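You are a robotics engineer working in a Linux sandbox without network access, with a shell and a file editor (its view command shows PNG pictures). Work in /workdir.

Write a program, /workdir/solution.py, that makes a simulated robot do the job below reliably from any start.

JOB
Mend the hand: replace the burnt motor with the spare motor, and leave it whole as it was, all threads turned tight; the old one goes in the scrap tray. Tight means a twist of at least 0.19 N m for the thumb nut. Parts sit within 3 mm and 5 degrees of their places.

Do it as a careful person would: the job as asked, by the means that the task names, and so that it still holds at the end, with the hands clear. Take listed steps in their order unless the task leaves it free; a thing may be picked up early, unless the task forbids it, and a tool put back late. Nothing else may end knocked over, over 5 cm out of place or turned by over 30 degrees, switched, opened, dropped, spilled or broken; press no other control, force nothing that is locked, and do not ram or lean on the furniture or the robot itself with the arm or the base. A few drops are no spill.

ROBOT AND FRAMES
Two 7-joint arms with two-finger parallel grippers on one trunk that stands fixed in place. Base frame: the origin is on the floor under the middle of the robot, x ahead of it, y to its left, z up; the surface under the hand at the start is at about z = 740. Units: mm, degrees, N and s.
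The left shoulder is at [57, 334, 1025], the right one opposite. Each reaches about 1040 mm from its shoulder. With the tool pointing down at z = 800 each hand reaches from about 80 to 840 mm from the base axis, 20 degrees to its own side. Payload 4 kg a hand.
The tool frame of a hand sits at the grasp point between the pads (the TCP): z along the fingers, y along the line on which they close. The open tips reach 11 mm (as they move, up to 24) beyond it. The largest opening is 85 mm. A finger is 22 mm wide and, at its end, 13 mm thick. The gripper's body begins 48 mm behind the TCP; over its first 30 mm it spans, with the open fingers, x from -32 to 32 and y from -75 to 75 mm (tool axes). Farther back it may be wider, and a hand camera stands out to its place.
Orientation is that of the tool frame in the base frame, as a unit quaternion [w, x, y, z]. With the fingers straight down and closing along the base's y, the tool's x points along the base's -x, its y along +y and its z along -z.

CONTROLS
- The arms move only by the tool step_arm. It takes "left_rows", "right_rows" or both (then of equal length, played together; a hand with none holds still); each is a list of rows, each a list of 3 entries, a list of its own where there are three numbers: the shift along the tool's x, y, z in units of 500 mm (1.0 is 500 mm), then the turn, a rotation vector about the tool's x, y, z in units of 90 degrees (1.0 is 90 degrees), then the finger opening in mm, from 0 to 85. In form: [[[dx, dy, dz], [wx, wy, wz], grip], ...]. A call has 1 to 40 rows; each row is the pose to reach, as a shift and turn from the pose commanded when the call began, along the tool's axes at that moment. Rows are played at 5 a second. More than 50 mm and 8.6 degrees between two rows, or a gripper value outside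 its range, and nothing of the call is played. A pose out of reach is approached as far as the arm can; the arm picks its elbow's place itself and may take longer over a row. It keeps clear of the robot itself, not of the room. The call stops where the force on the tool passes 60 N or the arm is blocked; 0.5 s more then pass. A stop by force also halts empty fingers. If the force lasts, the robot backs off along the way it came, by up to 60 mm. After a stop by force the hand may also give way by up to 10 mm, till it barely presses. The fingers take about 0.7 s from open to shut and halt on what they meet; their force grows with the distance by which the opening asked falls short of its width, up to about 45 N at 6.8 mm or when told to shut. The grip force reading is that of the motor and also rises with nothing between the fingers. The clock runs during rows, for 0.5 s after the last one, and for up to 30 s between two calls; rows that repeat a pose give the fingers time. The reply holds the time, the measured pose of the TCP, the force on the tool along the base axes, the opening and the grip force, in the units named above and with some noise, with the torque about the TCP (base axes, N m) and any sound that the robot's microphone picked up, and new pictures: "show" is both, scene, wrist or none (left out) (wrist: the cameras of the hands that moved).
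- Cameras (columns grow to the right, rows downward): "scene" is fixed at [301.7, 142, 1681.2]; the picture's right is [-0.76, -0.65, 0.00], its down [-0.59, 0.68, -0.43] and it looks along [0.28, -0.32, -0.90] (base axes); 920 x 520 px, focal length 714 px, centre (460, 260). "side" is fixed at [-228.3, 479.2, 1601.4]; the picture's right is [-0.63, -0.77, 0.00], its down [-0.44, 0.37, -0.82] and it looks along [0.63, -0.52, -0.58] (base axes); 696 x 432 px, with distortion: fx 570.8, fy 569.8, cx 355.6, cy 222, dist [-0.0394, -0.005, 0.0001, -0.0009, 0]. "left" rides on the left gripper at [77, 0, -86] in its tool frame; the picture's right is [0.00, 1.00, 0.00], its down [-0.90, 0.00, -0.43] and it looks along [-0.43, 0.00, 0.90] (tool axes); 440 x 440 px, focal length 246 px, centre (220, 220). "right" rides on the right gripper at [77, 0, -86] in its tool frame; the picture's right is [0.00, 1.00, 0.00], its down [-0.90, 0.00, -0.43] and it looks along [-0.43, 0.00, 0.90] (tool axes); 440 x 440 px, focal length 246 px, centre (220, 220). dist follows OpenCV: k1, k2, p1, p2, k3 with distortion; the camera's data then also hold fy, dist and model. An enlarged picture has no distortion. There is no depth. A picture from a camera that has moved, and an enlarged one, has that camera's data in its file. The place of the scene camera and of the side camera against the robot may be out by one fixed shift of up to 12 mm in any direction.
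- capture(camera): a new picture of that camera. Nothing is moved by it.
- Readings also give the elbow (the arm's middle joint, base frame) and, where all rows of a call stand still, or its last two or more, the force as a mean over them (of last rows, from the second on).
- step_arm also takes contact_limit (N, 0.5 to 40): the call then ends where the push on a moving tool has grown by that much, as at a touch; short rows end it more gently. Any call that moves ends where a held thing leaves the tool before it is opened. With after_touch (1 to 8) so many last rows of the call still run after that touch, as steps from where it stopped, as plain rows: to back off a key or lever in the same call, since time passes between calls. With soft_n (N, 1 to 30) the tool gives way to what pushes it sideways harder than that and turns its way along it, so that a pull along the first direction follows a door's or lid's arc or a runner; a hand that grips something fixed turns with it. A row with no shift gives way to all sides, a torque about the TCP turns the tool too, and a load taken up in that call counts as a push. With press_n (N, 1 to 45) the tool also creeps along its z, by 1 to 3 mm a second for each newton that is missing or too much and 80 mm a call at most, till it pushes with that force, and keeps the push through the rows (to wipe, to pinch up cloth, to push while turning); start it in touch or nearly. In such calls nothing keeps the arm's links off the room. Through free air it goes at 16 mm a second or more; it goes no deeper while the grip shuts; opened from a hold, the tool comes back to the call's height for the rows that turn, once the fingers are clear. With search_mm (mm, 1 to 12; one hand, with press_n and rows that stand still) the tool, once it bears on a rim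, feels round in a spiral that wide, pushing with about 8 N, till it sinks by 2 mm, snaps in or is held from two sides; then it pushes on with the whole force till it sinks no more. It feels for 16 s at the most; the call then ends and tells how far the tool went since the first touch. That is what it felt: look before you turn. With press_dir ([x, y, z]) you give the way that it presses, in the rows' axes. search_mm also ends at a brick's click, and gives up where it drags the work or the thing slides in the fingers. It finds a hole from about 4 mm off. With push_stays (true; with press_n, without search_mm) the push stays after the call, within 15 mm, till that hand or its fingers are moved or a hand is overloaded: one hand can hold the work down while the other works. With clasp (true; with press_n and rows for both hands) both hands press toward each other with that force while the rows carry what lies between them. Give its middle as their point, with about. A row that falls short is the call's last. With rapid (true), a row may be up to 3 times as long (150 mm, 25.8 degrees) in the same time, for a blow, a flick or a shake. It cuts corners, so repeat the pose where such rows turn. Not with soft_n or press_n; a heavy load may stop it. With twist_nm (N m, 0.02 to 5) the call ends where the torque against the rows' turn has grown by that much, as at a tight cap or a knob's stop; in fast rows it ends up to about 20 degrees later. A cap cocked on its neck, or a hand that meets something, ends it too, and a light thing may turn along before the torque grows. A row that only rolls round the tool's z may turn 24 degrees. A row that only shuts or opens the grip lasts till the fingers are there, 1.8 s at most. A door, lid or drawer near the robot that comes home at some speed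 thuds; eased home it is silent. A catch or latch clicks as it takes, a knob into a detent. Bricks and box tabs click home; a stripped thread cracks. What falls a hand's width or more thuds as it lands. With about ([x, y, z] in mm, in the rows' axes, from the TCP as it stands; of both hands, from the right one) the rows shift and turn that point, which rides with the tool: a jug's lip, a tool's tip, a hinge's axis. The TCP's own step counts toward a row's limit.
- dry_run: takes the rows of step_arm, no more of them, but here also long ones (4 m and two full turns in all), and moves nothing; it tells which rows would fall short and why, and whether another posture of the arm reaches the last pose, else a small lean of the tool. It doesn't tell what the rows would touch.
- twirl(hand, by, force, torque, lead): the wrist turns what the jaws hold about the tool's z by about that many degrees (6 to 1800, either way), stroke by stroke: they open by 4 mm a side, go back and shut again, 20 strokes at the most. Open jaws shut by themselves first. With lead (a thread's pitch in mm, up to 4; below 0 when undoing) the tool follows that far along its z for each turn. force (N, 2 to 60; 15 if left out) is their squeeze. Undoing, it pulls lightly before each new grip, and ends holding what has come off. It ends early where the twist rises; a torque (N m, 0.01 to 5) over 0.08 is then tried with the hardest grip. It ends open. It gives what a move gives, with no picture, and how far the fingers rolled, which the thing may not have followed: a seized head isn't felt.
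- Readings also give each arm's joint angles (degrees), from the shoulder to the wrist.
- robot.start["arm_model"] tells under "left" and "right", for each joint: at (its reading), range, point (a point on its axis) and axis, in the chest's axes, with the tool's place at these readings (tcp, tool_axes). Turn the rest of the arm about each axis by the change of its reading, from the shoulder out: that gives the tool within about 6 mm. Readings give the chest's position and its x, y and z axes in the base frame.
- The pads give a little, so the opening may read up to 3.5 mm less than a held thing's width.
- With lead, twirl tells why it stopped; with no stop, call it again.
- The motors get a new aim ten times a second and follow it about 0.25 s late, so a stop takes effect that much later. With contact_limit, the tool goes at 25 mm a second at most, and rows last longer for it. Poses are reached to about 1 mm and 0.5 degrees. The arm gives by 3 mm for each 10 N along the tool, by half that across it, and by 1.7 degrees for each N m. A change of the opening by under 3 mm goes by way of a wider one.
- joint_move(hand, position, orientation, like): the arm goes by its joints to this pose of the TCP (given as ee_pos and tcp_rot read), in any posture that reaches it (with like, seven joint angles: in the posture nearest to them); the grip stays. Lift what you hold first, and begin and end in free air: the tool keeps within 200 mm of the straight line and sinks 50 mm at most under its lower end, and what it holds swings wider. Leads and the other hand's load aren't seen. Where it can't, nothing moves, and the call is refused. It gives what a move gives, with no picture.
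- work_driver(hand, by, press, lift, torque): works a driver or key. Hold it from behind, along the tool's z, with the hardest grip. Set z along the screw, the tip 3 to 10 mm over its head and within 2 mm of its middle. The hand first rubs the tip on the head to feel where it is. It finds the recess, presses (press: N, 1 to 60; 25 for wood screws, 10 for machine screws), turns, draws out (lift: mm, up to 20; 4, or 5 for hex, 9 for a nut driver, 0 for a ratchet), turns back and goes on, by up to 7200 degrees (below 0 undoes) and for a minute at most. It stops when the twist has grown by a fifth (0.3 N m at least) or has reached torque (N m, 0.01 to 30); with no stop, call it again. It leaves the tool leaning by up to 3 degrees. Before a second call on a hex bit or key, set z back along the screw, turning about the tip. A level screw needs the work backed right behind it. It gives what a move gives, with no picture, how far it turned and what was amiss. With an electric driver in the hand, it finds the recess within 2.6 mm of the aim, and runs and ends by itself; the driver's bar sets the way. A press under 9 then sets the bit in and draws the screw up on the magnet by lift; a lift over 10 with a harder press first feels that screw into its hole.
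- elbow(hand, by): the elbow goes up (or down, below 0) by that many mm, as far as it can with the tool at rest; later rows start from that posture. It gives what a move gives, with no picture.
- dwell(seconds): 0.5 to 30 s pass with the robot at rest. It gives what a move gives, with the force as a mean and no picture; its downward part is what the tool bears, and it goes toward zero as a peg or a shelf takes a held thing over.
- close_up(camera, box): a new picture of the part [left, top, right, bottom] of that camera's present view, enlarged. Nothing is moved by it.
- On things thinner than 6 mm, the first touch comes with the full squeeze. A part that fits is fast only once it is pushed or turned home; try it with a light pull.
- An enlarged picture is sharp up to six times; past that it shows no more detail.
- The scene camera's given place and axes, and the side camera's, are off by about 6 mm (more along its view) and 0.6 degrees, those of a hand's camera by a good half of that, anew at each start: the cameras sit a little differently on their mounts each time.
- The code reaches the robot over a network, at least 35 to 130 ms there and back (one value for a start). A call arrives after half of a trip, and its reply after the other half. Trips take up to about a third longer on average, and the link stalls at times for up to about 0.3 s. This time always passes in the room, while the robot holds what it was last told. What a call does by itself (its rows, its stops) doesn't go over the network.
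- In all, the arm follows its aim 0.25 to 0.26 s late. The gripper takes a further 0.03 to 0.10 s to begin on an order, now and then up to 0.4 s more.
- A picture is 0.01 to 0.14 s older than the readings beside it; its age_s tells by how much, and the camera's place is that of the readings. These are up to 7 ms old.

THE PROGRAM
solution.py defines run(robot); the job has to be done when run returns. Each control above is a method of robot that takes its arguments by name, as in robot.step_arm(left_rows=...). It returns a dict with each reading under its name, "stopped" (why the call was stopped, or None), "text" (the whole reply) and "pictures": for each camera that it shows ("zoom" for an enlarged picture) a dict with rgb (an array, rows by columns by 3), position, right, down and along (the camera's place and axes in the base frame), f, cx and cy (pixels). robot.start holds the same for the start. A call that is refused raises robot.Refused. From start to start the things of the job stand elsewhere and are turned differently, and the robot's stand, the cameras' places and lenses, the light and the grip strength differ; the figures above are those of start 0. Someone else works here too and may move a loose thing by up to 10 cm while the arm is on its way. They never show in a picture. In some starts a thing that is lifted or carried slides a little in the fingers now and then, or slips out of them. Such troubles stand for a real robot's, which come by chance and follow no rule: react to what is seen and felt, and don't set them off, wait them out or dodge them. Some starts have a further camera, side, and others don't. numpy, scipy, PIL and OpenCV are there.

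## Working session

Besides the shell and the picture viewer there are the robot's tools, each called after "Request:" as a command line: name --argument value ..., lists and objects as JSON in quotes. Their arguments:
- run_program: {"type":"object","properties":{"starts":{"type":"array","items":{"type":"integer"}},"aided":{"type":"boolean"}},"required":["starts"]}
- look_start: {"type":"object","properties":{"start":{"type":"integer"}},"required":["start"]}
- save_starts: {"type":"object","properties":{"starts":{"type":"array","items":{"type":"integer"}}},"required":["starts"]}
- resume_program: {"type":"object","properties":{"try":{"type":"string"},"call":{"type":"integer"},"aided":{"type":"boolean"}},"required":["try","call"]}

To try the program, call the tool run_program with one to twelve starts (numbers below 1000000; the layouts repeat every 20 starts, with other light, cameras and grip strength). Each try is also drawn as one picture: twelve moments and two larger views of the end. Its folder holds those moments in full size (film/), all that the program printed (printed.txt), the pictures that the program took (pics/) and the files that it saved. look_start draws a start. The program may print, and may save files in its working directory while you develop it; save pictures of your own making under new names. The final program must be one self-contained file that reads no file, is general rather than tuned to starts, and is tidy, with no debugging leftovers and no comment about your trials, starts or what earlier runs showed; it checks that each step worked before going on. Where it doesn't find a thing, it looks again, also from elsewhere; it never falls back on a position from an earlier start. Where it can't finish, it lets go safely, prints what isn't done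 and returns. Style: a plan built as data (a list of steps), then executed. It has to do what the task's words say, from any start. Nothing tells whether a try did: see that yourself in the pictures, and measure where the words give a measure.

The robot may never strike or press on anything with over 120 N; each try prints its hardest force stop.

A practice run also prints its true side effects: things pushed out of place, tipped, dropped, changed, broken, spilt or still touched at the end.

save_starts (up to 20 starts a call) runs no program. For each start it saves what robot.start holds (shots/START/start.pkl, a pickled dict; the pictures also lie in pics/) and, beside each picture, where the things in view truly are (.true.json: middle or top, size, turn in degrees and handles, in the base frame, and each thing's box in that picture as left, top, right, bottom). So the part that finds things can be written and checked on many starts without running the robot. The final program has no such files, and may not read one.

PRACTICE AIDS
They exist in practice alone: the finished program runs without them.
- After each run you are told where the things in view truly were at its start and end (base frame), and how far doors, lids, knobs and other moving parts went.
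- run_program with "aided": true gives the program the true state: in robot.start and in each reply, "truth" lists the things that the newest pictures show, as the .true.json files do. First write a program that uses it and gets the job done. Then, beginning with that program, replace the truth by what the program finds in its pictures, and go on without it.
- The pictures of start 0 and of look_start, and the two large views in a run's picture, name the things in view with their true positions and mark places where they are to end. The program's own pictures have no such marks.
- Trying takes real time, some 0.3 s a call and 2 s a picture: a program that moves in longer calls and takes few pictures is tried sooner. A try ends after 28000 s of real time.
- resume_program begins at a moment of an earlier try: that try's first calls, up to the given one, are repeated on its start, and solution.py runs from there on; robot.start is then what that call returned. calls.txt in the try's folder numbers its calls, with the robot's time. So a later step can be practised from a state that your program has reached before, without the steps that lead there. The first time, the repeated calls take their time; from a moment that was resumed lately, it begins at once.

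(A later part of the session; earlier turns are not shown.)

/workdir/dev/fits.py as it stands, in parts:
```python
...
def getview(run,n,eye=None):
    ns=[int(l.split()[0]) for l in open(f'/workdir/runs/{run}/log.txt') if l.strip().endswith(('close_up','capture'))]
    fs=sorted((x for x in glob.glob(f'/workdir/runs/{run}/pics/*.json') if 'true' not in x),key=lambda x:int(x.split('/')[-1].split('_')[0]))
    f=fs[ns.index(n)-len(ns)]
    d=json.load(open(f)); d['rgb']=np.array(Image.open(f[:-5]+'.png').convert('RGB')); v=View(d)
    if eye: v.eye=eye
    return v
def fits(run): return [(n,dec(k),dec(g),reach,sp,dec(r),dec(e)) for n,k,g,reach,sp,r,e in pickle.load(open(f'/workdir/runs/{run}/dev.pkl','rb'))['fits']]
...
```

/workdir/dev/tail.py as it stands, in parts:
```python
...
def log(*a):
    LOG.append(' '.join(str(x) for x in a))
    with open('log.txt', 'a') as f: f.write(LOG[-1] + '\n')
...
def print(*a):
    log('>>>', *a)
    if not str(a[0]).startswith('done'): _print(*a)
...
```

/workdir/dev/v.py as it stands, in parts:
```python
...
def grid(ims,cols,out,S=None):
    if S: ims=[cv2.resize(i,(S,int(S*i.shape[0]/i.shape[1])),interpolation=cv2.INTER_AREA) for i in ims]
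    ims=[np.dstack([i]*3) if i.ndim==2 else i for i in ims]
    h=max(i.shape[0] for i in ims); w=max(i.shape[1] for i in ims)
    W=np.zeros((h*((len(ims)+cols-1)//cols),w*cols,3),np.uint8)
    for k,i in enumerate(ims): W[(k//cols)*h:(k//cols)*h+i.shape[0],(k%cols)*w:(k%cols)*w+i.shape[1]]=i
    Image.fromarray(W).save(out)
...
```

```bash
cd /workdir/dev && cat src/6_steps.py tail.py ed.py
```

```text
# ------------------------------------------------------------------------------------ the steps

STROKE = 155            # the wrist turns a nut from this far on one side to as far on the other
SEATED_TWIST = 0.12     # at which a nut that is run down meets the guard
TIGHT_TWIST = 0.27      # safely over the 0.19 that counts as tight
# Views of the nuts that tell the camera's place on its mount: tool yaw, lean, height, nut.
CALIBRATION = ((250, 0, 130, None), (270, 20, 45, 0), (260, 0, 45, 1), (180, 0, 45, None),
               (100, 0, 45, 0), (90, 25, 45, 1), (20, 15, 55, None))


def survey(bench):
    """Find the hand, choose the arm, and look over the bench from above."""
    table = bench.table

    def views():
        yield from (View(bench.robot.start["pictures"][name]) for name in ("left", "right", "scene"))
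        for arm in bench.arms:
            step_aside(arm, table)
        yield bench.scene_picture()
        for bench.arm in bench.arms:
            yield from bench.lookouts((550, 0.5 * bench.arm.shoulder[1]), (30, 150, 270))
            step_aside(bench.arm, table)

    nuts = next((pair for view in views() if (pair := nut_pair(view, table)) is not None), None)
    if nuts is None:
        raise Trouble("the hand's two thumb nuts are nowhere to be seen")
    bench.arm, idle = bench.arms if nuts[:, 1].mean() > -40 else bench.arms[::-1]
    step_aside(idle, table)
    bench.views = list(bench.lookouts(nuts.mean(0) + [0, 40, 0], (30, 140, 250)))
    pairs = [pair for view in bench.views if (pair := nut_pair(view, table)) is not None]
    if not pairs:
        raise Trouble("the thumb nuts don't show from above")
    bench.nuts = np.mean([sorted(pair, key=lambda nut: norm(nut - nuts[0])) for pair in pairs], 0)
    card, _ = max((find_card(view, table) for view in bench.views), key=lambda found: found[1])
    if card:
        bench.card = Solid(card.at(CARD))
    stand = Pose(bench.nuts.mean(0) * [1, 1, 0] + table * UP, spin(bearing(nuts[1] - nuts[0])))
    bench.fixed = [Solid(stand.at(box((-170, 170), (-96, 96), (0, 80)))),
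                   Solid(stand.at(box((-61, 61), (-42, 42), (0, 109))))] + [bench.card] * bool(card)


def step_aside(arm, table):
    goal = Pose([330, 1.45 * arm.shoulder[1], table + 390], down(40 * arm.sense))
    arm.play(route(arm.aim, goal, 40, arm.roll_to(goal)))


def calibrate(bench):
    """Measure the two nuts, and with them how the camera sits on its mount."""
    arm, nuts, sights = bench.arm, bench.nuts.copy(), []
    top = 14 * UP

    def misses(x):
        pair = x[6:].reshape(2, 3)
        rows = [x[:3] / 3, x[3:6] / 0.3, [(norm(pair[1] - pair[0]) - 2 * STUD_X) / 0.05,
                                          np.ptp(pair[:, 2]) / 0.05, (pair[0, 2] - bench.nuts[0, 2]) / 10]]
        for view, k, pixel in sights:
            view.eye = view.stated.nudged(x[:6])
            rows.append((view.project(pair[k] + top) - pixel) / view.scale(pair[k]) / 0.1)
        return np.concatenate(rows)

    for yaw, lean, height, over in CALIBRATION:
        target = (nuts.mean(0) if over is None else (nuts.mean(0) + nuts[over]) / 2) + top
        inward = np.cross(UP, unit((arm.shoulder - target) * [1, 1, 0]))
        R = turn(inward * lean) @ down(yaw)
        poses = [Pose(target - R[:, 2] * (height + extra), R) for extra in (0, 20, 50, 100)]
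        pose = next((p for p in poses if bench.suits(p, 85, bench.fixed, 12)), None)
        if pose is None:
            continue
        bench.travel(pose, 85)
        for k in (0, 1):
            view = arm.close_up(nuts[k] + top, 26)
            seen = match(view, NUT, [Pose(nuts[k])], 10, (5, 5, 5, 0, 0, 0))
            if seen:
                sights.append((view, k, view.project(seen.at(top))))
        fit = least_squares(misses, np.append(arm.mount_error, nuts), loss="soft_l1", f_scale=2)
        arm.mount_error, nuts = fit.x[:6], fit.x[6:].reshape(2, 3)
    if len(sights) < 8 or np.median(np.abs(fit.fun[9:])) > 3:
        raise Trouble("the views of the nuts don't agree")
    bench.nuts, bench.table = nuts, nuts[:, 2].mean() - NUT_Z


def take_stock(bench):
    """Tell which way the hand lies and which motor is burnt; find the tray, the spare and room."""
    middle = bench.nuts.mean(0)
    bench.look_at(middle, 170)
    view = bench.arm.close_up(middle - 20 * UP, 55)
    blueness = np.log((view.balanced[..., 2] + 0.05) / (view.balanced[..., 0] + 0.05))
    scores = []
    for way, side in itertools.product((0, 180), (1, -1)):
        hand = Pose(middle - NUT_Z * UP, spin(bearing(bench.nuts[1] - bench.nuts[0]) + way))
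        patch = box((-22, -18, -15), side * MOTOR_Y + np.array([-3, 0, 3]), (GEAR_Z,))
        scores.append((np.median(sample(blueness, view.project(hand.at(patch)))), side, hand))
    second, (best, side, hand) = sorted(scores, key=lambda score: score[0])[-2:]
    if best - second[0] < 0.06:
        raise Trouble("the sound motor doesn't show through the guard")

    def fitted(name, kind, *place):
        return Part(name, kind, hand @ Pose(place), hand @ Pose(place))

    parts = [fitted("first nut", NUT, -STUD_X, 0, NUT_Z), fitted("second nut", NUT, STUD_X, 0, NUT_Z),
             fitted("guard", GUARD, 0, 0, GUARD_Z),
             fitted("gear", GEAR, MOTOR_X + SHAFT_X, -side * MOTOR_Y, GEAR_Z),
             fitted("burnt motor", BURNT_MOTOR, MOTOR_X, -side * MOTOR_Y, MOTOR_Z),
             fitted("other gear", GEAR, MOTOR_X + SHAFT_X, side * MOTOR_Y, GEAR_Z),
             fitted("other motor", GOOD_MOTOR, MOTOR_X, side * MOTOR_Y, MOTOR_Z)]
    spare = Part("spare motor", GOOD_MOTOR, parts[4].seat)
    bench.hand, bench.parts = hand, {part.name: part for part in parts + [spare]}
    bench.fixed = [Solid(hand.at(piece)) for piece in HAND_PIECES] + [bench.card] * bool(bench.card)
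    for view in bench.views:
        view.eye = view.stated.nudged(bench.arm.mount_error)
    bench.map_table(bench.views)
    if not any(bench.find_tray(view) for view in bench.views):
        bench.find_tray(bench.scene_picture())
    for place in [place for view in bench.views for place in bench.sightings(view, spare)][:1]:
        spare.pose = Pose(np.append(place[:2], bench.table))
    bench.search(spare)


def regrip_nut(bench, nut, height, wrist):
    """Open the fingers and bring them round the nut's axis for a new stroke."""
    arm = bench.arm
    tool = Pose(nut.seat.p + UP * (height + NUT.grip_height + TIP - NUT.grip_depth), down(arm.aim.yaw + 180))
    arm.move(tool, bench.hold_width + 5.5)
    nut.pose = nut.seat.raised(height)
    bench.hold = Pose(tool.local(nut.pose.p), down(0).T)
    arm.roll(wrist - arm.wrist)


def holds_fast(bench):
    """Whether the held nut stays on its thread under a light pull."""
    arm, before = bench.arm, bench.arm.pose.p[2]
    arm.move(arm.aim.raised(9), step=1.5, contact_limit=6)
    bench.check_hold()
    return arm.pose.p[2] < before + 2.5


def unscrew(bench, nut):
    """Turn the held nut till it is free of its thread."""
    arm, height = bench.arm, 0.0
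    for stroke in range(14):
        angle = -STROKE - arm.wrist
        height -= arm.roll(angle, angle / 360 * THREAD_PITCH) / 360 * THREAD_PITCH
        bench.check_hold()
        if height > THREAD_LENGTH - 2 and not holds_fast(bench):
            arm.jaws(0)
            return
        regrip_nut(bench, nut, min(height, THREAD_LENGTH), STROKE)
        arm.jaws(bench.hold_width - 5 if stroke < 8 else 0)
    raise Trouble(f"the {nut.name} doesn't come off")


def take_off(bench, part):
    """Get a part out of the hand and into the fingers."""
    if bench.load is not part:
        bench.take(part, STROKE if part.kind is NUT and part.on_seat else None)
        if part.on_seat and part.kind is NUT:
            unscrew(bench, part)
        elif part.on_seat and part.kind is GEAR:
            part.seat = Pose(part.seat.p, part.pose.R)
        bench.lift()


def set_aside(bench, name):
    part = bench.parts[name]
    take_off(bench, part)
    bench.park()
    if not bench.see(part, part.pose):
        part.lost = True


def scrap(bench, name):
    """Take the burnt motor out and stand it in the scrap tray."""
    arm, part = bench.arm, bench.parts[name]
    take_off(bench, part)
    for _ in range(2):
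        if bench.tray is not None:
            bench.look_at(bench.tray.p, 270)
            if bench.find_tray(arm.picture()):
                break
        bench.find_tray(bench.scene_picture())
    else:
        raise Trouble("the scrap tray is nowhere to be seen")
    tray, solids, goals = bench.tray, bench.obstacles(bench.tray), []
    for x, y, yaw, pitch in itertools.product((0, -20, 20), (0, -8, 8), range(0, 360, 20),
                                              (0, 12, -12, 22, -22, 32, -32, 42, -42)):
        R = spin(yaw) @ turn([0, pitch, 0])
        goal = Pose(tray.at([x, y, 4 + 17 * abs(R[2, 0])]), R)
        goals.append((abs(pitch) + abs(x) + abs(y) + abs(wrap(yaw - (arm.aim @ bench.hold).yaw)) / 20, goal))
    for _, goal in sorted(goals, key=lambda entry: entry[0]):
        tool = goal @ bench.hold.inverse()
        if arm.reaches(tool.raised(HEADROOM + 10)) and bench.suits(tool, 36, solids, 10):
            break
    else:
        raise Trouble("the scrap tray is out of reach")
    if bench.set_down(goal, HEADROOM, 8) > 8:
        raise Trouble("the burnt motor met something above the tray's floor")
    bench.release(Pose(np.append(goal.p[:2], bench.table + 4), spin(goal.yaw)), 14)
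    bench.look_at(tray.p, 230)
    view = arm.close_up(tray.p, 100)
    bench.find_tray(view)
    inside = [area for place, area, _ in view.blobs("brown", bench.table + 20)
              if np.all(np.abs(bench.tray.local(place)[:2]) < (56, 41))]
    if max(inside, default=0) < 200:
        part.lost = True
        raise Trouble("the burnt motor doesn't show in the tray")


def fit(bench, name):
    """Put a part in its seat and see that it sits there."""
    part = bench.parts[name]
    if part.kind is GEAR:
        part.seat = Pose(bench.parts["spare motor"].pose.at([SHAFT_X, 0, GEAR_Z - MOTOR_Z]), part.seat.R)
    bench.fetch(part)
    bench.insert(part.seat)
    bench.release(part.seat)
    seen = bench.see(part, part.seat)
    if not seen or norm(seen.p - part.seat.p) > 2.5 or abs(wrap(seen.yaw - part.seat.yaw)) > 4:
        raise Trouble(f"the {name} doesn't sit in its place")
    part.pose = seen


def screw_on(bench, name):
    """Set a nut on its stud and turn it till the thread has taken it."""
    arm, nut = bench.arm, bench.parts[name]
    if bench.load is None and nut.on_seat:
        bench.take(nut, -STROKE)
        if holds_fast(bench):
            return
    else:
        bench.fetch(nut)
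    goals = [nut.seat.raised(THREAD_LENGTH).spun(angle) for angle in range(0, 360, 10)]
    bench.insert(min(goals, key=lambda goal: abs(arm.wrist_at(goal @ bench.hold.inverse()) + STROKE)))
    axis, angles = Pose(nut.seat.p), np.arange(8, STROKE - arm.wrist, 8)
    arm.play([axis.spun(-angle) @ axis.inverse() @ arm.aim for angle in angles],
             press_n=4, press_dir=list(-arm.aim.R[2]))
    bench.check_hold()
    if not holds_fast(bench):
        raise Trouble(f"the thread hasn't taken the {name}")
    nut.pose = nut.seat.raised(THREAD_LENGTH - angles[-1] / 360 * THREAD_PITCH)


def tighten(bench, name):
    """Run a nut down in a light grip, then turn it little by little till its twist is measured."""
    arm, nut = bench.arm, bench.parts[name]
    if bench.load is not nut:
        bench.take(nut, -STROKE)
    height = nut.pose.p[2] - nut.seat.p[2]
    for _ in range(12):
        regrip_nut(bench, nut, max(0.0, height), -STROKE)
        arm.jaws(bench.hold_width - 4)
        advance = np.clip(height, 0, 2 * STROKE / 360 * THREAD_PITCH)
        height -= arm.roll(2 * STROKE, advance, twist_nm=SEATED_TWIST) / 360 * THREAD_PITCH
        bench.check_hold()
        if height < (1.5 if arm.stopped else -0.6):
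            regrip_nut(bench, nut, max(0.0, height), min(arm.wrist, 60))
            arm.jaws(0)
            for _ in range(30):
                arm.roll(3, step=1.5)
                if arm.twist(1) > TIGHT_TWIST and (twist := arm.twist(2)) > TIGHT_TWIST:
                    print(f"the {name} is turned to {twist:.2f} N m")
                    return bench.release(nut.seat, 5.5)
    raise Trouble(f"the {name} doesn't come tight")


def check_and_clear(bench):
    """See from above that the hand is whole, and take the arm away."""
    bench.look_at(bench.hand.at(UP * NUT_Z), 170)
    amiss = [name for name in ("first nut", "second nut", "guard")
             if not bench.see(bench.parts[name], bench.parts[name].seat)]
    bench.travel(bench.arm.aim.raised(60), 85)
    if amiss:
        raise Trouble("not seen in place: " + ", ".join(amiss))


PLAN = [
    ("survey the bench", survey),
    ("calibrate the hand camera", calibrate),
    ("tell the parts", take_stock),
    ("take off the first nut", set_aside, "first nut"),
    ("take off the second nut", set_aside, "second nut"),
    ("take off the guard", set_aside, "guard"),
    ("take off the gear", set_aside, "gear"),
    ("put the burnt motor in the scrap tray", scrap, "burnt motor"),
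    ("fit the spare motor", fit, "spare motor"),
    ("fit the gear", fit, "gear"),
    ("fit the guard", fit, "guard"),
    ("put on the first nut", screw_on, "first nut"),
    ("tighten the first nut", tighten, "first nut"),
    ("put on the second nut", screw_on, "second nut"),
    ("tighten the second nut", tighten, "second nut"),
    ("check the hand", check_and_clear),
]
ATTEMPTS = 5


def carry_out(bench, words, action, *arguments):
    """Do one step, again after trouble; returns whether it got done."""
    for _ in range(ATTEMPTS):
        try:
            action(bench, *arguments)
            print("done:", words)
            return True
        except (Trouble, bench.robot.Refused) as trouble:
            print(f"trouble ({words}): {trouble}")
            bench.withdraw()
    return False


def let_go(bench):
    """Leave nothing in the fingers, and the arm clear of the work."""
    if bench.load is not None and not carry_out(bench, "put down what is held", Bench.park):
        bench.arm.move(bench.arm.aim.raised(-200), step=3, contact_limit=3)
        bench.release(bench.arm.pose @ bench.hold)
    bench.withdraw()


def run(robot):
    bench = Bench(robot)
    for k, step in enumerate(PLAN):
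        if not carry_out(bench, *step):
            let_go(bench)
            print("not done:", "; ".join(words for words, *_ in PLAN[k:]))
            return
    print("the hand is mended")


# ======================= DEV HARNESS =======================
import pickle, base64, time, traceback, sys, zlib
KINDS = dict(NUT=NUT, GEAR=GEAR, GUARD=GUARD, GOOD=GOOD_MOTOR, BURNT=BURNT_MOTOR)
LOG = []
def log(*a):
    LOG.append(' '.join(str(x) for x in a))
    with open('log.txt', 'a') as f: f.write(LOG[-1] + '\n')
def r1(x, n=1): return np.round(x, n).tolist()
def ps(p): return None if p is None else (r1(p.p), r1(p.yaw), r1(p.lean))
class Proxy:
    def __init__(s, robot): s.r = robot; s.n = 0; s.start = robot.start; s.Refused = robot.Refused; s.last = robot.start; s.side = 'left'
    def __getattr__(s, name):
        f = getattr(s.r, name)
        def call(**kw):
            s.n += 1
            who = '/'.join(fr.name for fr in traceback.extract_stack()[:-1] if fr.name not in ('run', 'carry_out', 'send', 'play', '<module>', 'go', 'call', 'wrapped') and 'solution' in fr.filename)
            try: r = f(**kw)
            except s.Refused as e: log(s.n, who, name, 'REFUSED', e); raise
            if name == 'step_arm':
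                k = 'left' if 'left_rows' in kw else 'right'; s.last = r
                w, x, y, z = r[k + '_tcp_rot']; P = Pose(r[k + '_ee_pos'], Rotation.from_quat([x, y, z, w]).as_matrix())
                ex = [l for l in r['text'].split('\n') if not l.startswith(('time_s', 'left_', 'right_', 'chest', 'left joints', 'right joints'))]
                log(s.n, r['time_s'], who, len(kw[k + '_rows']), r1(P.p), 'y%.1f l%.1f' % (wrap(P.yaw + 180), P.lean), 'q', r[k + '_joint angles'][6], 'F', r[k + '_contact_force'], 'T', r[k + '_torque'][2], 'w', r[k + '_width'], r[k + '_grasp_force'], ' | '.join(e.replace('(left hand)', '').replace('the force on the tool changed by as much as was asked', 'TOUCH').replace('; the commanded pose now lies on the rows', '')[:260] for e in ex))
            else:
                log(s.n, who, name)
            if 'truth' in r: s.truth = r['truth']
            return r
        return call
def enc(o):
    if isinstance(o, Pose): return ('Pose', o.p.tolist(), o.R.tolist())
    if isinstance(o, Solid): return ('Solid', o.faces.tolist())
    if isinstance(o, Kind): return ('Kind', [k for k, v in KINDS.items() if v is o][0])
    if isinstance(o, Part): return ('Part', enc(o.__dict__))
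    if isinstance(o, np.ndarray): return ('arr', o.tolist())
    if isinstance(o, np.generic): return o.item()
    if isinstance(o, dict): return {k: enc(v) for k, v in o.items()}
    if isinstance(o, list): return [enc(v) for v in o]
    return o
def dec(o):
    if isinstance(o, tuple):
        if o[0] == 'Pose': return Pose(o[1], np.array(o[2]))
        if o[0] == 'Solid': s = Solid.__new__(Solid); s.faces = np.array(o[1]); return s
        if o[0] == 'Kind': return KINDS[o[1]]
        if o[0] == 'Part': return Part(**dec(o[1]))
        if o[0] == 'arr': return np.array(o[1])
    if isinstance(o, dict): return {k: dec(v) for k, v in o.items()}
    if isinstance(o, list): return [dec(v) for v in o]
    return o
def state(b):
    d = {k: v for k, v in b.__dict__.items() if k not in ('robot', 'arms', 'arm', 'views', 'load')}
    a = b.arm
    return enc(dict(b=d, load=b.load and b.load.name, a=dict(aim=a.aim, grip=a.grip, readings=a.readings, mount_error=a.mount_error, mount=a.mount, shoulder=a.shoulder)))
def restore(b, st):
    st = dec(st); b.__dict__.update(st['b']); b.load = b.parts.get(st['load']); b.arm.__dict__.update(st['a'])
_match = match
def match(view, kind, guesses, reach, spread):
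    r = _match(view, kind, guesses, reach, spread)
    q = r and fit_edges(view, kind.edges, r, spread)[1]
    log('   match', kind.colour, 'guess', ps(guesses[0]), '->', ps(r), q and round(q, 2))
    T = [t for t in ROBOT.__dict__.get('truth') or [] if isinstance(t, dict) and 'centre' in t and 'name' in t]
    if T and r is not None:
        mid = r.at(UP * {'brass': 7, 'orange': 6, 'black': 11}.get(kind.colour, 24)); t = min(T, key=lambda t: norm(np.array(t['centre']) - mid))
        log('      truth', t['name'], t['centre'], t.get('yaw'), t.get('tilt'), 'fit-true', r1(mid - t['centre']), 'guess-true', r1(guesses[0].at(r.local(mid)) - t['centre']))
    FITS.append((ROBOT.n, enc(kind), enc(guesses), reach, np.array(spread).tolist(), enc(r), enc(view.eye)))
    return r
FITS = []
_see_hold = Bench.see_hold
def wrapped(b):
    h = b.hold; _see_hold(b); log('   hold', r1(h.p), '->', r1(b.hold.p), 'turn', r1(rotvec(b.hold.R @ h.R.T)))
Bench.see_hold = wrapped
def run(robot):
    global ROBOT
    if RESUME:
        st = pickle.loads(zlib.decompress(base64.b64decode(RESUME)))
        now = dict(robot.start); now['pictures'] = {k: dict(v, rgb=np.zeros((440, 440, 3), np.uint8)) for k, v in st['pictures'].items()}; now['arm_model'] = st['arm_model']
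    robot = ROBOT = Proxy(robot); first = 0
    if RESUME: robot.start = now
    bench = Bench(robot)
    if RESUME: restore(bench, st['state']); first = st['k']; robot.n = st['n']
    pics = {k: {a: (np.asarray(b).tolist() if not isinstance(b, str) else b) for a, b in v.items() if a != 'rgb'} for k, v in robot.start['pictures'].items() if k in ('left', 'right')}
    states = {}
    try:
        for k, step in list(enumerate(PLAN))[first:LAST]:
            states[k] = dict(state=state(bench), k=k, n=robot.n, pictures=pics, arm_model=robot.start['arm_model'])
            log('=====', k, step[0], 'after call', robot.n)
            if not carry_out(bench, *step):
                let_go(bench); print('not done:', step[0]); break
            if k == 2: log('hand', ps(bench.hand), 'err', r1(bench.arm.mount_error, 2), 'tray', ps(bench.tray))
        else:
            k = LAST; states[k] = dict(state=state(bench), k=k, n=robot.n, pictures=pics, arm_model=robot.start['arm_model'])
            extra(bench)
    finally:
        pickle.dump(dict(states=states, fits=FITS), open('dev.pkl', 'wb'))
_print = print
def print(*a):
    log('>>>', *a)
    if not str(a[0]).startswith('done'): _print(*a)
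def extra(bench): pass
def sub(f,*pairs):
    f='/workdir/dev/src/'+f; s=open(f).read()
    for a,b in zip(pairs[::2],pairs[1::2]):
        assert s.count(a)==1,(s.count(a),a)
        s=s.replace(a,b)
    open(f,'w').write(s)
def between(f,a,b,new):
    f='/workdir/dev/src/'+f; s=open(f).read()
    assert s.count(a)==1,(s.count(a),a)
    i=s.index(a); j=s.index(b,i+len(a)) if b else len(s)
    open(f,'w').write(s[:i]+new+s[j:])
```

```bash
cd /workdir && ls runs | tail -22 && ls runs/015_start24 && ls runs/015_start24/pics | tr '\n' ' ' && grep -n "slipped" runs/01[345]_start*/log.txt | cut -c1-200
```

```text
014_start24
014_start25
014_start26
014_start27
014_start29
014_start30
014_start31
014_start33
014_start34
014_start35
014_start36
014_start39
015_start24
015_start25
015_start26
015_start27
015_start29
015_start30
015_start31
015_start33
015_start35
015_start36
calls.txt
dev.pkl
film
film.png
log.txt
pics
printed.txt
solution.py
000_left.json 000_left.png 000_right.json 000_right.png 000_scene.json 000_scene.png 000_side.json 000_side.png 005_left.json 005_left.png 008_left.json 008_left.png 011_left.json 011_left.png 013_zoom.json 013_zoom.png 014_zoom.json 014_zoom.png 016_zoom.json 016_zoom.png 017_zoom.json 017_zoom.png 020_zoom.json 020_zoom.png 021_zoom.json 021_zoom.png 023_zoom.json 023_zoom.png 024_zoom.json 024_zoom.png 027_zoom.json 027_zoom.png 028_zoom.json 028_zoom.png 030_zoom.json 030_zoom.png 031_zoom.json 031_zoom.png 034_zoom.json 034_zoom.png 035_zoom.json 035_zoom.png 037_zoom.json 037_zoom.png 039_left.json 039_left.png 042_zoom.json 042_zoom.png 046_zoom.json 046_zoom.png 095_zoom.json 095_zoom.png 100_zoom.json 100_zoom.png 106_zoom.json 106_zoom.png 159_left.json 159_left.png 160_scene.json 160_scene.png 162_zoom.json 162_zoom.png 164_zoom.json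 164_zoom.png 170_zoom.json 170_zoom.png 174_zoom.json 174_zoom.png 177_zoom.json 177_zoom.png 185_zoom.json 185_zoom.png 189_zoom.json 189_zoom.png 194_zoom.json 194_zoom.png 201_zoom.json 201_zoom.png 206_zoom.json 206_zoom.png 210_zoom.json 210_zoom.png 216_left.json 216_left.png 219_zoom.json 219_zoom.png 224_zoom.json 224_zoom.png 227_zoom.json 227_zoom.png 237_left.json 237_left.png 239_zoom.json 239_zoom.png 240_scene.json 240_scene.png 243_left.json 243_left.png 245_zoom.json 245_zoom.png 247_left.json 247_left.png 249_zoom.json 249_zoom.png 252_left.json 252_left.png 256_left.json 256_left.png 258_zoom.json 258_zoom.png 259_scene.json 259_scene.png 262_left.json 262_left.png 264_zoom.json 264_zoom.png 266_left.json 266_left.png 268_zoom.json 268_zoom.png 271_left.json 271_left.png 275_left.json 275_left.png 277_zoom.json 277_zoom.png 278_scene.json 278_scene.png 281_left.json 281_left.png 283_zoom.json 283_zoom.png 285_left.json 285_left.png 287_zoom.json 287_zoom.png 289_left.json 289_left.png 294_left.json 294_left.png 296_zoom.json 296_zoom.png 297_scene.json 297_scene.png 300_left.json 300_left.png 302_zoom.json 302_zoom.png 304_left.json 304_left.png 306_zoom.json 306_zoom.png 308_left.json 308_left.png runs/013_start21/log.txt:281:>>> trouble (fit the guard): the guard slipped out of the fingers
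runs/013_start22/log.txt:101:>>> trouble (take off the first nut): the first nut slipped out of the fingers
runs/015_start24/log.txt:172:>>> trouble (take off the second nut): the second nut slipped out of the fingers
runs/015_start24/log.txt:283:>>> trouble (fit the spare motor): the spare motor slipped out of the fingers
runs/015_start29/log.txt:247:>>> trouble (put down what is held): the guard slipped out of the fingers
runs/015_start30/log.txt:117:>>> trouble (take off the first nut): the first nut slipped out of the fingers
runs/015_start30/log.txt:222:>>> trouble (take off the guard): the guard slipped out of the fingers
runs/015_start30/log.txt:375:>>> trouble (fit the guard): the guard slipped out of the fingers
runs/015_start31/log.txt:177:>>> trouble (take off the second nut): the second nut slipped out of the fingers
```

```bash
cd /workdir && cat dev/fits.py dev/ctx.sh dev/t7.py dev/mont.py; sed -n '/===== 3/,/===== 5/p' runs/015_start24/log.txt | cut -c1-260 | tail -70
```

```text
import sys,pickle,glob,json
exec(open('/workdir/dev/prog.py').read()); from v import *
src=open('/workdir/dev/tail.py').read(); exec(src[src.index('KINDS ='):src.index('LOG =')]); exec(src[src.index('def dec('):src.index('def state(')])
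def getview(run,n,eye=None):
    ns=[int(l.split()[0]) for l in open(f'/workdir/runs/{run}/log.txt') if l.strip().endswith(('close_up','capture'))]
    fs=sorted((x for x in glob.glob(f'/workdir/runs/{run}/pics/*.json') if 'true' not in x),key=lambda x:int(x.split('/')[-1].split('_')[0]))
    f=fs[ns.index(n)-len(ns)]
    d=json.load(open(f)); d['rgb']=np.array(Image.open(f[:-5]+'.png').convert('RGB')); v=View(d)
    if eye: v.eye=eye
    return v
def fits(run): return [(n,dec(k),dec(g),reach,sp,dec(r),dec(e)) for n,k,g,reach,sp,r,e in pickle.load(open(f'/workdir/runs/{run}/dev.pkl','rb'))['fits']]
def show(v,kind,pose,col=(0,255,0),im=None):
    im=v.rgb.astype(np.uint8) if im is None else im
    if pose:
        for u in v.outline(kind.edges,pose)[1]: cv2.circle(im,tuple(int(x*16) for x in u),18,col,-1,cv2.LINE_AA,4)
    return im
if __name__=='__main__':
    ims=[]
    for a in sys.argv[1:]:
        run,ns=a.split(':'); F=fits(run)
        for n in map(int,ns.split(',')):
            f=[x for x in F if x[0]==n]
            if not f: im=getview(run,n).rgb.astype(np.uint8)
            else:
                n,k,g,reach,sp,r,e=f[-1]; v=getview(run,n,e); im=show(v,k,r or g[0],(0,255,0) if r else (255,0,0))
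            cv2.putText(im,f'{run[9:]}:{n}',(4,16),0,.55,(255,255,0),1); ims.append(im)
    grid(ims,min(len(ims),4 if len(ims)<9 else 6),'/tmp/a.png',440 if len(ims)<9 else 320)
#!/bin/bash
# ctx.sh run before after : log round the first trouble
grep -m${4:-1} -B$2 -A$3 ">>> trouble" /workdir/runs/$1/log.txt | sed 's/stopped in row/STOP/; s/; the commanded pose now lies on the row.s line, as far along as the tool got//; s/ close_up$//; s/set_aside\///; s/take_off\///' | cut -c1-${W:-175}
# re-run every stored match with the present code; print those that changed or are weak
from fits import *
from multiprocessing import Pool
def one(run):
    out=[]; ag={}
    for n,k,g,reach,sp,r,e in fits(run):
        v=getview(run,n,e); q=match(v,k,g,reach,sp); a=q and fit_edges(v,k.edges,q,sp)[1]
        ag.setdefault(k.colour,[]).append(a or 0)
        if (q is None)!=(r is None) or q is None or norm(q.p-r.p)>0.7: out.append(f'{run}:{n} {k.colour} old {r and (r.p-g[0].p).round(1)} new {q and (q.p-g[0].p).round(1)} {a and round(a,2)}')
    out.append(run+' min '+str({c:round(min([x for x in a if x] or [0]),2) for c,a in ag.items()}))
    return '\n'.join(out)
print('\n'.join(Pool(4).map(one,sys.argv[1:])))
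import sys
from PIL import Image, ImageDraw
import os
out=sys.argv[1]; cols=int(sys.argv[2]); fs=sys.argv[3:]
ims=[Image.open(f).convert('RGB') for f in fs]
S=int(os.environ.get('S',0))
if S: ims=[i.resize((S,int(S*i.height/i.width)),Image.LANCZOS) for i in ims]
w=max(i.width for i in ims); h=max(i.height for i in ims)
W=Image.new('RGB',(w*cols,h*((len(ims)+cols-1)//cols)))
for k,(i,f) in enumerate(zip(ims,fs)):
    ImageDraw.Draw(i).text((3,3),os.path.basename(f)[:-4],fill=(255,255,0))
    W.paste(i,((k%cols)*w,(k//cols)*h))
W.save(out)
84 164.4 set_aside/take_off/take/creep 8 [489.6, 107.6, 856.9] y0.1 l0.0 q 151.8 F [0.2, -0.4, 0.1] T 0.01 w 28.3 0.1 
85 165.6 set_aside/take_off/take/jaws 1 [489.6, 108.0, 857.0] y0.1 l0.0 q 151.8 F [0.6, -0.1, 0.4] T 0.0 w 23.2 52.4 
86 170.8 set_aside/take_off/unscrew/roll 14 [489.7, 108.2, 857.7] y-53.0 l0.1 q -103.6 F [0.6, 0.2, 0.4] T 0.0 w 23.2 52.3 
87 171.8 set_aside/take_off/unscrew/regrip_nut/move 1 [489.7, 108.1, 857.8] y-53.0 l0.1 q -103.6 F [-0.2, 0.6, -0.4] T -0.03 w 29.1 0.0 
88 176.6 set_aside/take_off/unscrew/regrip_nut/roll 14 [489.7, 108.1, 858.6] y-3.1 l0.3 q 109.6 F [0.0, 0.0, -0.3] T -0.01 w 29.1 0.0 
89 177.5 set_aside/take_off/unscrew/jaws 1 [489.7, 108.0, 858.3] y-2.9 l0.1 q 109.3 F [0.2, -0.6, 0.1] T 0.03 w 22.3 24.5 
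90 182.4 set_aside/take_off/unscrew/roll 14 [489.7, 108.2, 858.9] y-53.1 l0.2 q -108.0 F [-0.1, 0.5, -0.4] T -0.03 w 22.3 24.2 
91 183.4 set_aside/take_off/unscrew/regrip_nut/move 1 [489.7, 108.3, 858.9] y-52.9 l0.1 q -108.2 F [-0.5, 0.5, 0.2] T 0.01 w 28.5 0.0 
92 188.2 set_aside/take_off/unscrew/regrip_nut/roll 14 [489.8, 108.0, 858.8] y-3.1 l0.1 q 109.6 F [-0.1, -0.9, -0.4] T 0.02 w 28.5 0.0 
93 189.2 set_aside/take_off/unscrew/jaws 1 [490.1, 108.0, 858.1] y-3.0 l0.1 q 109.6 F [-0.7, 0.1, -0.5] T 0.0 w 23.2 24.5 
94 194.0 set_aside/take_off/unscrew/roll 14 [489.8, 108.1, 858.1] y-52.8 l0.1 q -108.5 F [0.1, 1.9, 0.1] T 0.0 w 23.2 23.9 
95 195.0 set_aside/take_off/unscrew/regrip_nut/move 1 [490.1, 107.8, 859.5] y-53.0 l0.2 q -108.5 F [0.7, 0.3, 0.0] T 0.0 w 29.5 0.2 
96 199.9 set_aside/take_off/unscrew/regrip_nut/roll 14 [490.3, 108.6, 859.8] y-3.2 l0.3 q 109.6 F [0.5, -0.4, 0.1] T 0.01 w 29.5 0.1 
97 201.1 set_aside/take_off/unscrew/jaws 1 [490.0, 108.1, 859.7] y-3.2 l0.3 q 109.6 F [0.5, 1.3, 0.3] T -0.01 w 23.3 24.9 
98 205.9 set_aside/take_off/unscrew/roll 14 [489.8, 108.4, 860.0] y-52.3 l0.3 q -110.4 F [0.0, 2.2, -4.2] T 0.09 w 22.5 21.8 
99 207.3 set_aside/take_off/unscrew/regrip_nut/move 1 [489.9, 108.3, 860.2] y-52.1 l0.1 q -110.5 F [0.2, -0.5, 0.0] T 0.03 w 28.5 0.0 
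100 212.2 set_aside/take_off/unscrew/regrip_nut/roll 14 [489.6, 107.8, 860.7] y-3.6 l0.3 q 113.1 F [-0.4, -0.1, 0.0] T -0.01 w 28.5 0.0 
101 213.2 set_aside/take_off/unscrew/jaws 1 [489.3, 107.9, 860.5] y-3.7 l0.3 q 113.2 F [0.2, 0.2, -0.4] T 0.02 w 23.2 25.3 
102 218.0 set_aside/take_off/unscrew/roll 14 [489.6, 108.1, 861.2] y-52.8 l0.1 q -112.1 F [-0.8, 1.1, 0.3] T 0.02 w 23.2 24.6 
103 219.3 set_aside/take_off/unscrew/holds_fast/move 6 [489.6, 108.2, 861.2] y-52.9 l0.1 q -112.1 F [0.1, 1.5, -1.9] T 0.03 w 23.2 24.5 stopped in row 3 : TOUCH; the commanded pose now lies on the row's line, as far along as the tool got
104 220.5 set_aside/take_off/unscrew/regrip_nut/move 1 [489.3, 107.2, 861.2] y-52.9 l0.1 q -112.2 F [0.1, -0.7, -0.5] T 0.0 w 29.1 0.1 
105 225.5 set_aside/take_off/unscrew/regrip_nut/roll 14 [490.6, 107.1, 861.4] y-3.1 l0.2 q 111.6 F [-0.3, -0.9, -0.9] T -0.02 w 29.1 0.1 
106 226.5 set_aside/take_off/unscrew/jaws 1 [490.9, 108.0, 861.4] y-3.2 l0.2 q 111.7 F [0.6, 2.5, 1.2] T -0.04 w 23.1 25.1 
107 231.4 set_aside/take_off/unscrew/roll 14 [489.7, 108.2, 861.6] y-52.2 l0.2 q -111.0 F [-2.6, 3.4, -3.8] T -0.04 w 22.8 21.3 
108 232.6 set_aside/take_off/unscrew/holds_fast/move 6 [489.7, 108.2, 861.6] y-52.2 l0.2 q -111.2 F [-1.1, 2.5, -0.1] T 0.01 w 22.8 21.7 stopped in row 3 : TOUCH; the commanded pose now lies on the row's line, as far along as the tool got
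109 233.9 set_aside/take_off/unscrew/regrip_nut/move 1 [490.2, 107.1, 862.0] y-52.7 l0.1 q -111.0 F [-0.3, 0.4, 0.0] T 0.01 w 28.4 0.0 
110 238.7 set_aside/take_off/unscrew/regrip_nut/roll 14 [490.1, 106.7, 862.7] y-3.0 l0.5 q 112.5 F [0.3, -0.8, -0.3] T 0.0 w 28.4 0.0 
111 239.7 set_aside/take_off/unscrew/jaws 1 [490.0, 108.0, 862.1] y-3.0 l0.3 q 112.5 F [0.1, 2.6, 0.1] T -0.04 w 23.1 25.2 
112 244.5 set_aside/take_off/unscrew/roll 14 [489.8, 108.0, 863.1] y-52.4 l0.2 q -107.8 F [-1.8, 5.0, -4.3] T -0.04 w 23.1 25.1 
113 245.9 set_aside/take_off/unscrew/holds_fast/move 6 [489.8, 108.0, 863.1] y-52.1 l0.3 q -108.2 F [-2.5, 3.5, -1.7] T -0.03 w 23.1 24.5 stopped in row 4 : TOUCH; the commanded pose now lies on the row's line, as far along as the tool got
114 247.6 set_aside/take_off/unscrew/regrip_nut/move 1 [490.5, 106.7, 862.7] y-52.7 l0.3 q -108.0 F [0.1, 0.3, -0.4] T 0.0 w 28.9 0.1 
115 252.5 set_aside/take_off/unscrew/regrip_nut/roll 14 [490.8, 105.9, 862.6] y-3.0 l0.4 q 110.4 F [0.1, -0.1, 0.4] T 0.02 w 28.9 0.1 
116 253.7 set_aside/take_off/unscrew/jaws 1 [491.1, 108.0, 862.8] y-2.9 l0.2 q 110.3 F [0.2, 2.7, 0.5] T -0.01 w 23.2 25.1 
117 258.8 set_aside/take_off/unscrew/roll 14 [490.5, 107.0, 864.4] y-52.5 l0.1 q -108.2 F [-2.3, 3.4, 0.4] T -0.02 w 22.3 21.1 
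118 260.5 set_aside/take_off/unscrew/holds_fast/move 6 [490.5, 106.1, 872.0] y-52.9 l0.1 q -108.5 F [0.2, -0.8, 0.0] T 0.02 w 22.3 21.0 
119 261.5 set_aside/take_off/unscrew/jaws 1 [490.6, 106.1, 871.9] y-52.9 l0.1 q -108.5 F [0.3, -0.3, -0.5] T 0.0 w 22.3 49.4 
120 263.1 set_aside/take_off/lift/move 5 [490.8, 106.5, 890.1] y-52.9 l0.1 q -109.6 F [0.0, 0.1, -0.3] T 0.02 w 22.3 50.1 
121 268.8 set_aside/park/set_down/travel 21 [426.9, 79.1, 870.8] y141.4 l0.3 q 28.2 F [-0.2, 0.0, -0.1] T 0.01 w 22.3 49.1 
122 272.0 set_aside/park/set_down/travel 17 [390.2, 63.0, 858.8] y46.3 l0.3 q 102.3 F [-0.7, -1.2, -0.2] T 0.04 w 0.0 41.5 stopped in row 14 : the held thing left the tool; the commanded pose is now the measured one
>>> trouble (take off the second nut): the second nut slipped out of the fingers
123 272.8 withdraw/jaws 1 [390.2, 62.9, 858.9] y46.3 l0.3 q 102.3 F [-1.2, 0.4, -0.4] T 0.0 w 0.0 41.3 
124 273.8 withdraw/jaws 1 [390.2, 62.9, 858.9] y46.3 l0.3 q 102.3 F [0.7, -0.2, 0.3] T 0.02 w 6.2 0.0 
125 275.7 withdraw/move 7 [390.7, 63.7, 889.7] y46.3 l0.3 q 101.4 F [-0.3, 0.0, -1.3] T 0.0 w 6.2 0.1 
126 277.1 set_aside/take_off/take/search/views/look_at/travel 3 [412.9, 102.9, 933.8] y60.1 l0.1 q 94.1 F [-0.4, 0.5, -0.2] T 0.01 w 6.2 0.2 
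127 set_aside/take_off/take/search/views/picture capture
128 set_aside/take_off/take/search/views/scene_picture capture
129 279.8 set_aside/take_off/take/search/inspect/look_at/travel 7 [356.2, -79.0, 862.3] y59.9 l0.2 q 74.7 F [0.3, 0.7, 0.3] T 0.0 w 6.2 0.0 
130 set_aside/take_off/take/search/inspect/close_up close_up
   match brass guess ([343.1, -108.9, 739.1], 4.4, 0.0) -> ([343.1, -109.4, 739.0], 1.5, 0.0) 0.71
      truth thumb nut [343.0, -108.0, 747.0] 42.0 180 fit-true [0.1, -1.4, -1.0] guess-true [0.1, -0.9, -0.9]
131 281.6 set_aside/take_off/take/travel 3 [341.3, -110.0, 821.3] y46.7 l0.1 q 82.6 F [-0.1, -0.8, -1.1] T -0.02 w 38.9 0.1 
132 set_aside/take_off/take/see/close_up close_up
   match brass guess ([343.1, -109.4, 739.0], 46.5, 0.0) -> ([341.9, -110.2, 738.9], 46.5, 0.0) 0.77
      truth thumb nut [343.0, -108.0, 747.0] 42.0 180 fit-true [-1.1, -2.2, -1.1] guess-true [0.1, -1.4, -1.0]
133 285.2 set_aside/take_off/take/creep 14 [341.6, -110.4, 765.7] y46.3 l0.2 q 84.4 F [-0.3, 0.3, -0.1] T 0.0 w 38.9 0.0 
134 286.8 set_aside/take_off/take/jaws 1 [341.7, -110.4, 765.7] y46.3 l0.2 q 84.4 F [0.1, 0.1, 0.1] T 0.04 w 22.3 51.7 
135 290.1 set_aside/take_off/lift/move 14 [341.5, -110.6, 822.1] y46.3 l0.1 q 83.0 F [0.1, -0.2, -0.4] T 0.0 w 22.3 51.3 
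136 292.6 set_aside/park/set_down/travel 8 [372.3, 56.7, 823.8] y16.6 l0.3 q 122.4 F [0.0, 0.8, -0.9] T 0.01 w 22.3 51.6 
137 set_aside/park/set_down/see_hold/close_up close_up
   match brass guess ([372.8, 56.8, 797.0], 16.6, 0.3) -> ([373.9, 57.2, 794.3], 16.6, 0.5) 0.77
      truth thumb nut [375.0, 58.0, 805.0] 14.0 180 fit-true [-1.1, -0.8, -3.7] guess-true [-2.3, -1.2, -1.0]
   hold [-0.3, -0.0, 26.8] -> [-0.3, -0.0, 26.8] turn [0.0, 0.0, 0.0]
138 297.2 set_aside/park/set_down/creep 20 [375.1, 56.4, 766.0] y16.6 l0.2 q 122.8 F [0.1, -0.1, 0.3] T -0.02 w 22.3 51.6 stopped in row 19 : TOUCH; the commanded pose now lies on the row's line, as far along as the tool got
139 298.1 set_aside/park/release/jaws 1 [375.1, 56.4, 766.0] y16.6 l0.2 q 122.8 F [-0.5, 0.4, -0.3] T 0.01 w 36.5 0.2 
140 301.1 set_aside/park/release/move 12 [375.1, 56.4, 822.1] y16.6 l0.2 q 122.1 F [0.4, -0.8, -0.3] T 0.0 w 36.5 0.0 
141 set_aside/see/close_up close_up
   match brass guess ([375.5, 56.5, 739.1], 16.6, 0.0) -> ([375.5, 56.5, 738.9], 16.6, 0.0) 0.8
      truth thumb nut [378.0, 57.0, 747.0] 15.0 180 fit-true [-2.5, -0.5, -1.1] guess-true [-2.5, -0.5, -0.9]
>>> done: take off the second nut
===== 5 take off the guard after call 141
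```

```bash
cd /workdir/dev && sed -n '/===== 8/,$p' ../runs/015_start24/log.txt | cut -c1-200 | head -40; PYTHONPATH=. python3 - <<'P'
from fits import *
ims=[getview('015_start24',n).rgb.astype(np.uint8) for n in (130,132,137,141)]
ns=[int(l.split()[0]) for l in open(f'/workdir/runs/015_start24/log.txt') if l.strip().endswith(('close_up','capture'))]
print(ns)
F=fits('015_start24')
ims+= [getview('015_start24',n).rgb.astype(np.uint8) for n in [x for x in ns if x>196][1:5]]
grid(ims,4,'/tmp/a.png',440)
P
```

```text
===== 8 fit the spare motor after call 187
188 377.0 fit/fetch/take/travel 15 [426.0, 357.5, 850.7] y-156.2 l0.3 q 12.8 F [0.6, -0.3, 0.0] T -0.03 w 33.5 0.0 
189 377.9 fit/fetch/take/travel 2 [425.1, 356.0, 821.3] y-156.3 l0.3 q 15.9 F [1.3, 0.0, -1.0] T -0.02 w 33.5 0.0 
190 fit/fetch/take/see/close_up close_up
   match blue guess ([426.2, 357.3, 739.3], -156.4, 0.0) -> ([426.6, 357.5, 739.4], -156.4, 0.0) 0.92
      truth spare motor [427.0, 358.0, 764.0] -157.0 0 fit-true [-0.4, -0.5, -0.6] guess-true [-0.8, -0.7, -0.7]
191 381.1 fit/fetch/take/creep 11 [426.3, 357.4, 786.7] y-156.3 l0.2 q 21.2 F [-0.5, 0.3, -0.2] T 0.02 w 33.5 0.0 
192 382.3 fit/fetch/take/jaws 1 [426.0, 357.4, 787.8] y-156.3 l0.2 q 21.1 F [0.0, 0.6, 0.7] T 0.01 w 18.0 51.8 
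193 384.7 fit/fetch/lift/move 9 [426.3, 356.8, 821.3] y-156.3 l0.1 q 16.3 F [0.2, 0.4, -0.4] T 0.01 w 10.7 1.9 
194 385.9 fit/insert/set_down/travel 3 [427.2, 356.8, 822.1] y-156.3 l0.1 q 16.0 F [-0.7, 0.2, -0.2] T 0.01 w 0.0 41.7 stopped in row 1 : the held thing left the tool; the commanded pose is now the me
>>> trouble (fit the spare motor): the spare motor slipped out of the fingers
195 386.7 withdraw/jaws 1 [426.2, 356.9, 821.0] y-156.3 l0.2 q 16.1 F [0.2, 0.0, -0.2] T 0.0 w 0.0 41.3 
196 387.7 withdraw/jaws 1 [426.2, 357.0, 821.0] y-156.3 l0.2 q 16.1 F [0.2, -0.4, 1.5] T 0.01 w 5.9 0.1 
197 391.0 withdraw/move 14 [426.8, 356.6, 889.9] y-156.3 l0.1 q 7.1 F [-0.5, -0.1, 0.6] T 0.02 w 5.9 0.0 
198 392.4 fit/fetch/take/search/views/look_at/travel 3 [388.5, 334.6, 933.3] y-149.7 l0.2 q -9.1 F [0.5, -0.4, 0.2] T -0.01 w 5.9 0.0 
199 fit/fetch/take/search/views/picture capture
200 393.8 fit/fetch/take/search/inspect/look_at/travel 3 [428.8, 353.3, 870.7] y-149.8 l0.1 q 3.9 F [0.7, 0.2, -0.8] T 0.03 w 5.9 0.0 
201 fit/fetch/take/search/inspect/close_up close_up
   match blue guess ([467.3, 375.9, 739.1], -157.4, 0.0) -> None None
202 fit/fetch/take/search/views/scene_picture capture
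203 399.7 fit/fetch/take/search/views/lookouts/travel 21 [456.1, 174.2, 1054.5] y45.5 l0.3 q 116.9 F [-0.2, 0.1, 0.5] T 0.0 w 85.2 0.0 
204 400.9 fit/fetch/take/search/views/lookouts/travel 3 [459.4, 155.8, 1073.5] y30.1 l0.2 q 130.0 F [-0.1, -0.2, 0.1] T 0.02 w 85.2 0.1 
205 fit/fetch/take/search/views/lookouts/picture capture
206 403.8 fit/fetch/take/search/inspect/look_at/travel 9 [504.5, 400.9, 870.8] y30.0 l0.1 q 164.8 F [-0.4, -0.8, 0.6] T -0.01 w 85.2 0.1 
207 fit/fetch/take/search/inspect/close_up close_up
   match blue guess ([467.3, 375.6, 739.1], 22.2, 0.0) -> None None
208 408.5 fit/fetch/take/search/views/lookouts/travel 16 [459.6, 155.8, 1073.7] y149.7 l0.3 q 16.2 F [0.1, 0.7, -0.4] T 0.01 w 85.2 0.1 
209 fit/fetch/take/search/views/lookouts/picture capture
210 411.3 fit/fetch/take/search/inspect/look_at/travel 9 [424.9, 401.4, 874.7] y150.1 l0.1 q 60.5 F [-0.1, -0.6, -0.3] T 0.01 w 85.2 0.1 
211 fit/fetch/take/search/inspect/close_up close_up
   match blue guess ([468.2, 376.0, 739.1], 21.0, 0.0) -> None None
212 416.0 fit/fetch/take/search/views/lookouts/travel 16 [460.5, 156.1, 1073.0] y-90.2 l0.0 q -89.1 F [0.2, 0.3, 0.7] T 0.01 w 85.2 0.0 
213 fit/fetch/take/search/views/lookouts/picture capture
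>>> trouble (fit the spare motor): the spare motor is nowhere to be seen
214 416.9 withdraw/jaws 1 [460.5, 156.3, 1073.1] y-90.2 l0.0 q -89.0 F [-0.3, 0.3, 0.1] T 0.02 w 85.2 0.1 
215 417.7 withdraw/jaws 1 [460.5, 156.3, 1073.1] y-90.2 l0.0 q -89.0 F [0.3, 0.2, 0.7] T -0.01 w 85.2 0.1 
216 419.9 fit/fetch/take/search/views/look_at/travel 7 [426.8, 311.8, 932.1] y-90.2 l0.2 q -62.4 F [-0.6, -0.2, -0.6] T 0.01 w 85.2 0.0 
217 fit/fetch/take/search/views/picture capture
218 421.4 fit/fetch/take/search/inspect/look_at/travel 3 [466.9, 329.9, 872.0] y-90.2 l0.2 q -53.8 F [-0.4, 0.8, -0.4] T 0.01 w 85.2 0.1 
219 fit/fetch/take/search/inspect/close_up close_upTraceback (most recent call last):
  File "<stdin>", line 1, in <module>
  File "/workdir/dev/fits.py", line 2, in <module>
    exec(open('/workdir/dev/prog.py').read()); from v import *
    ~~~~^^^^^^^^^^^^^^^^^^^^^^^^^^^^^^^^^^^^^
  File "<string>", line 12, in <module>
ModuleNotFoundError: No module named 'cv2'
```

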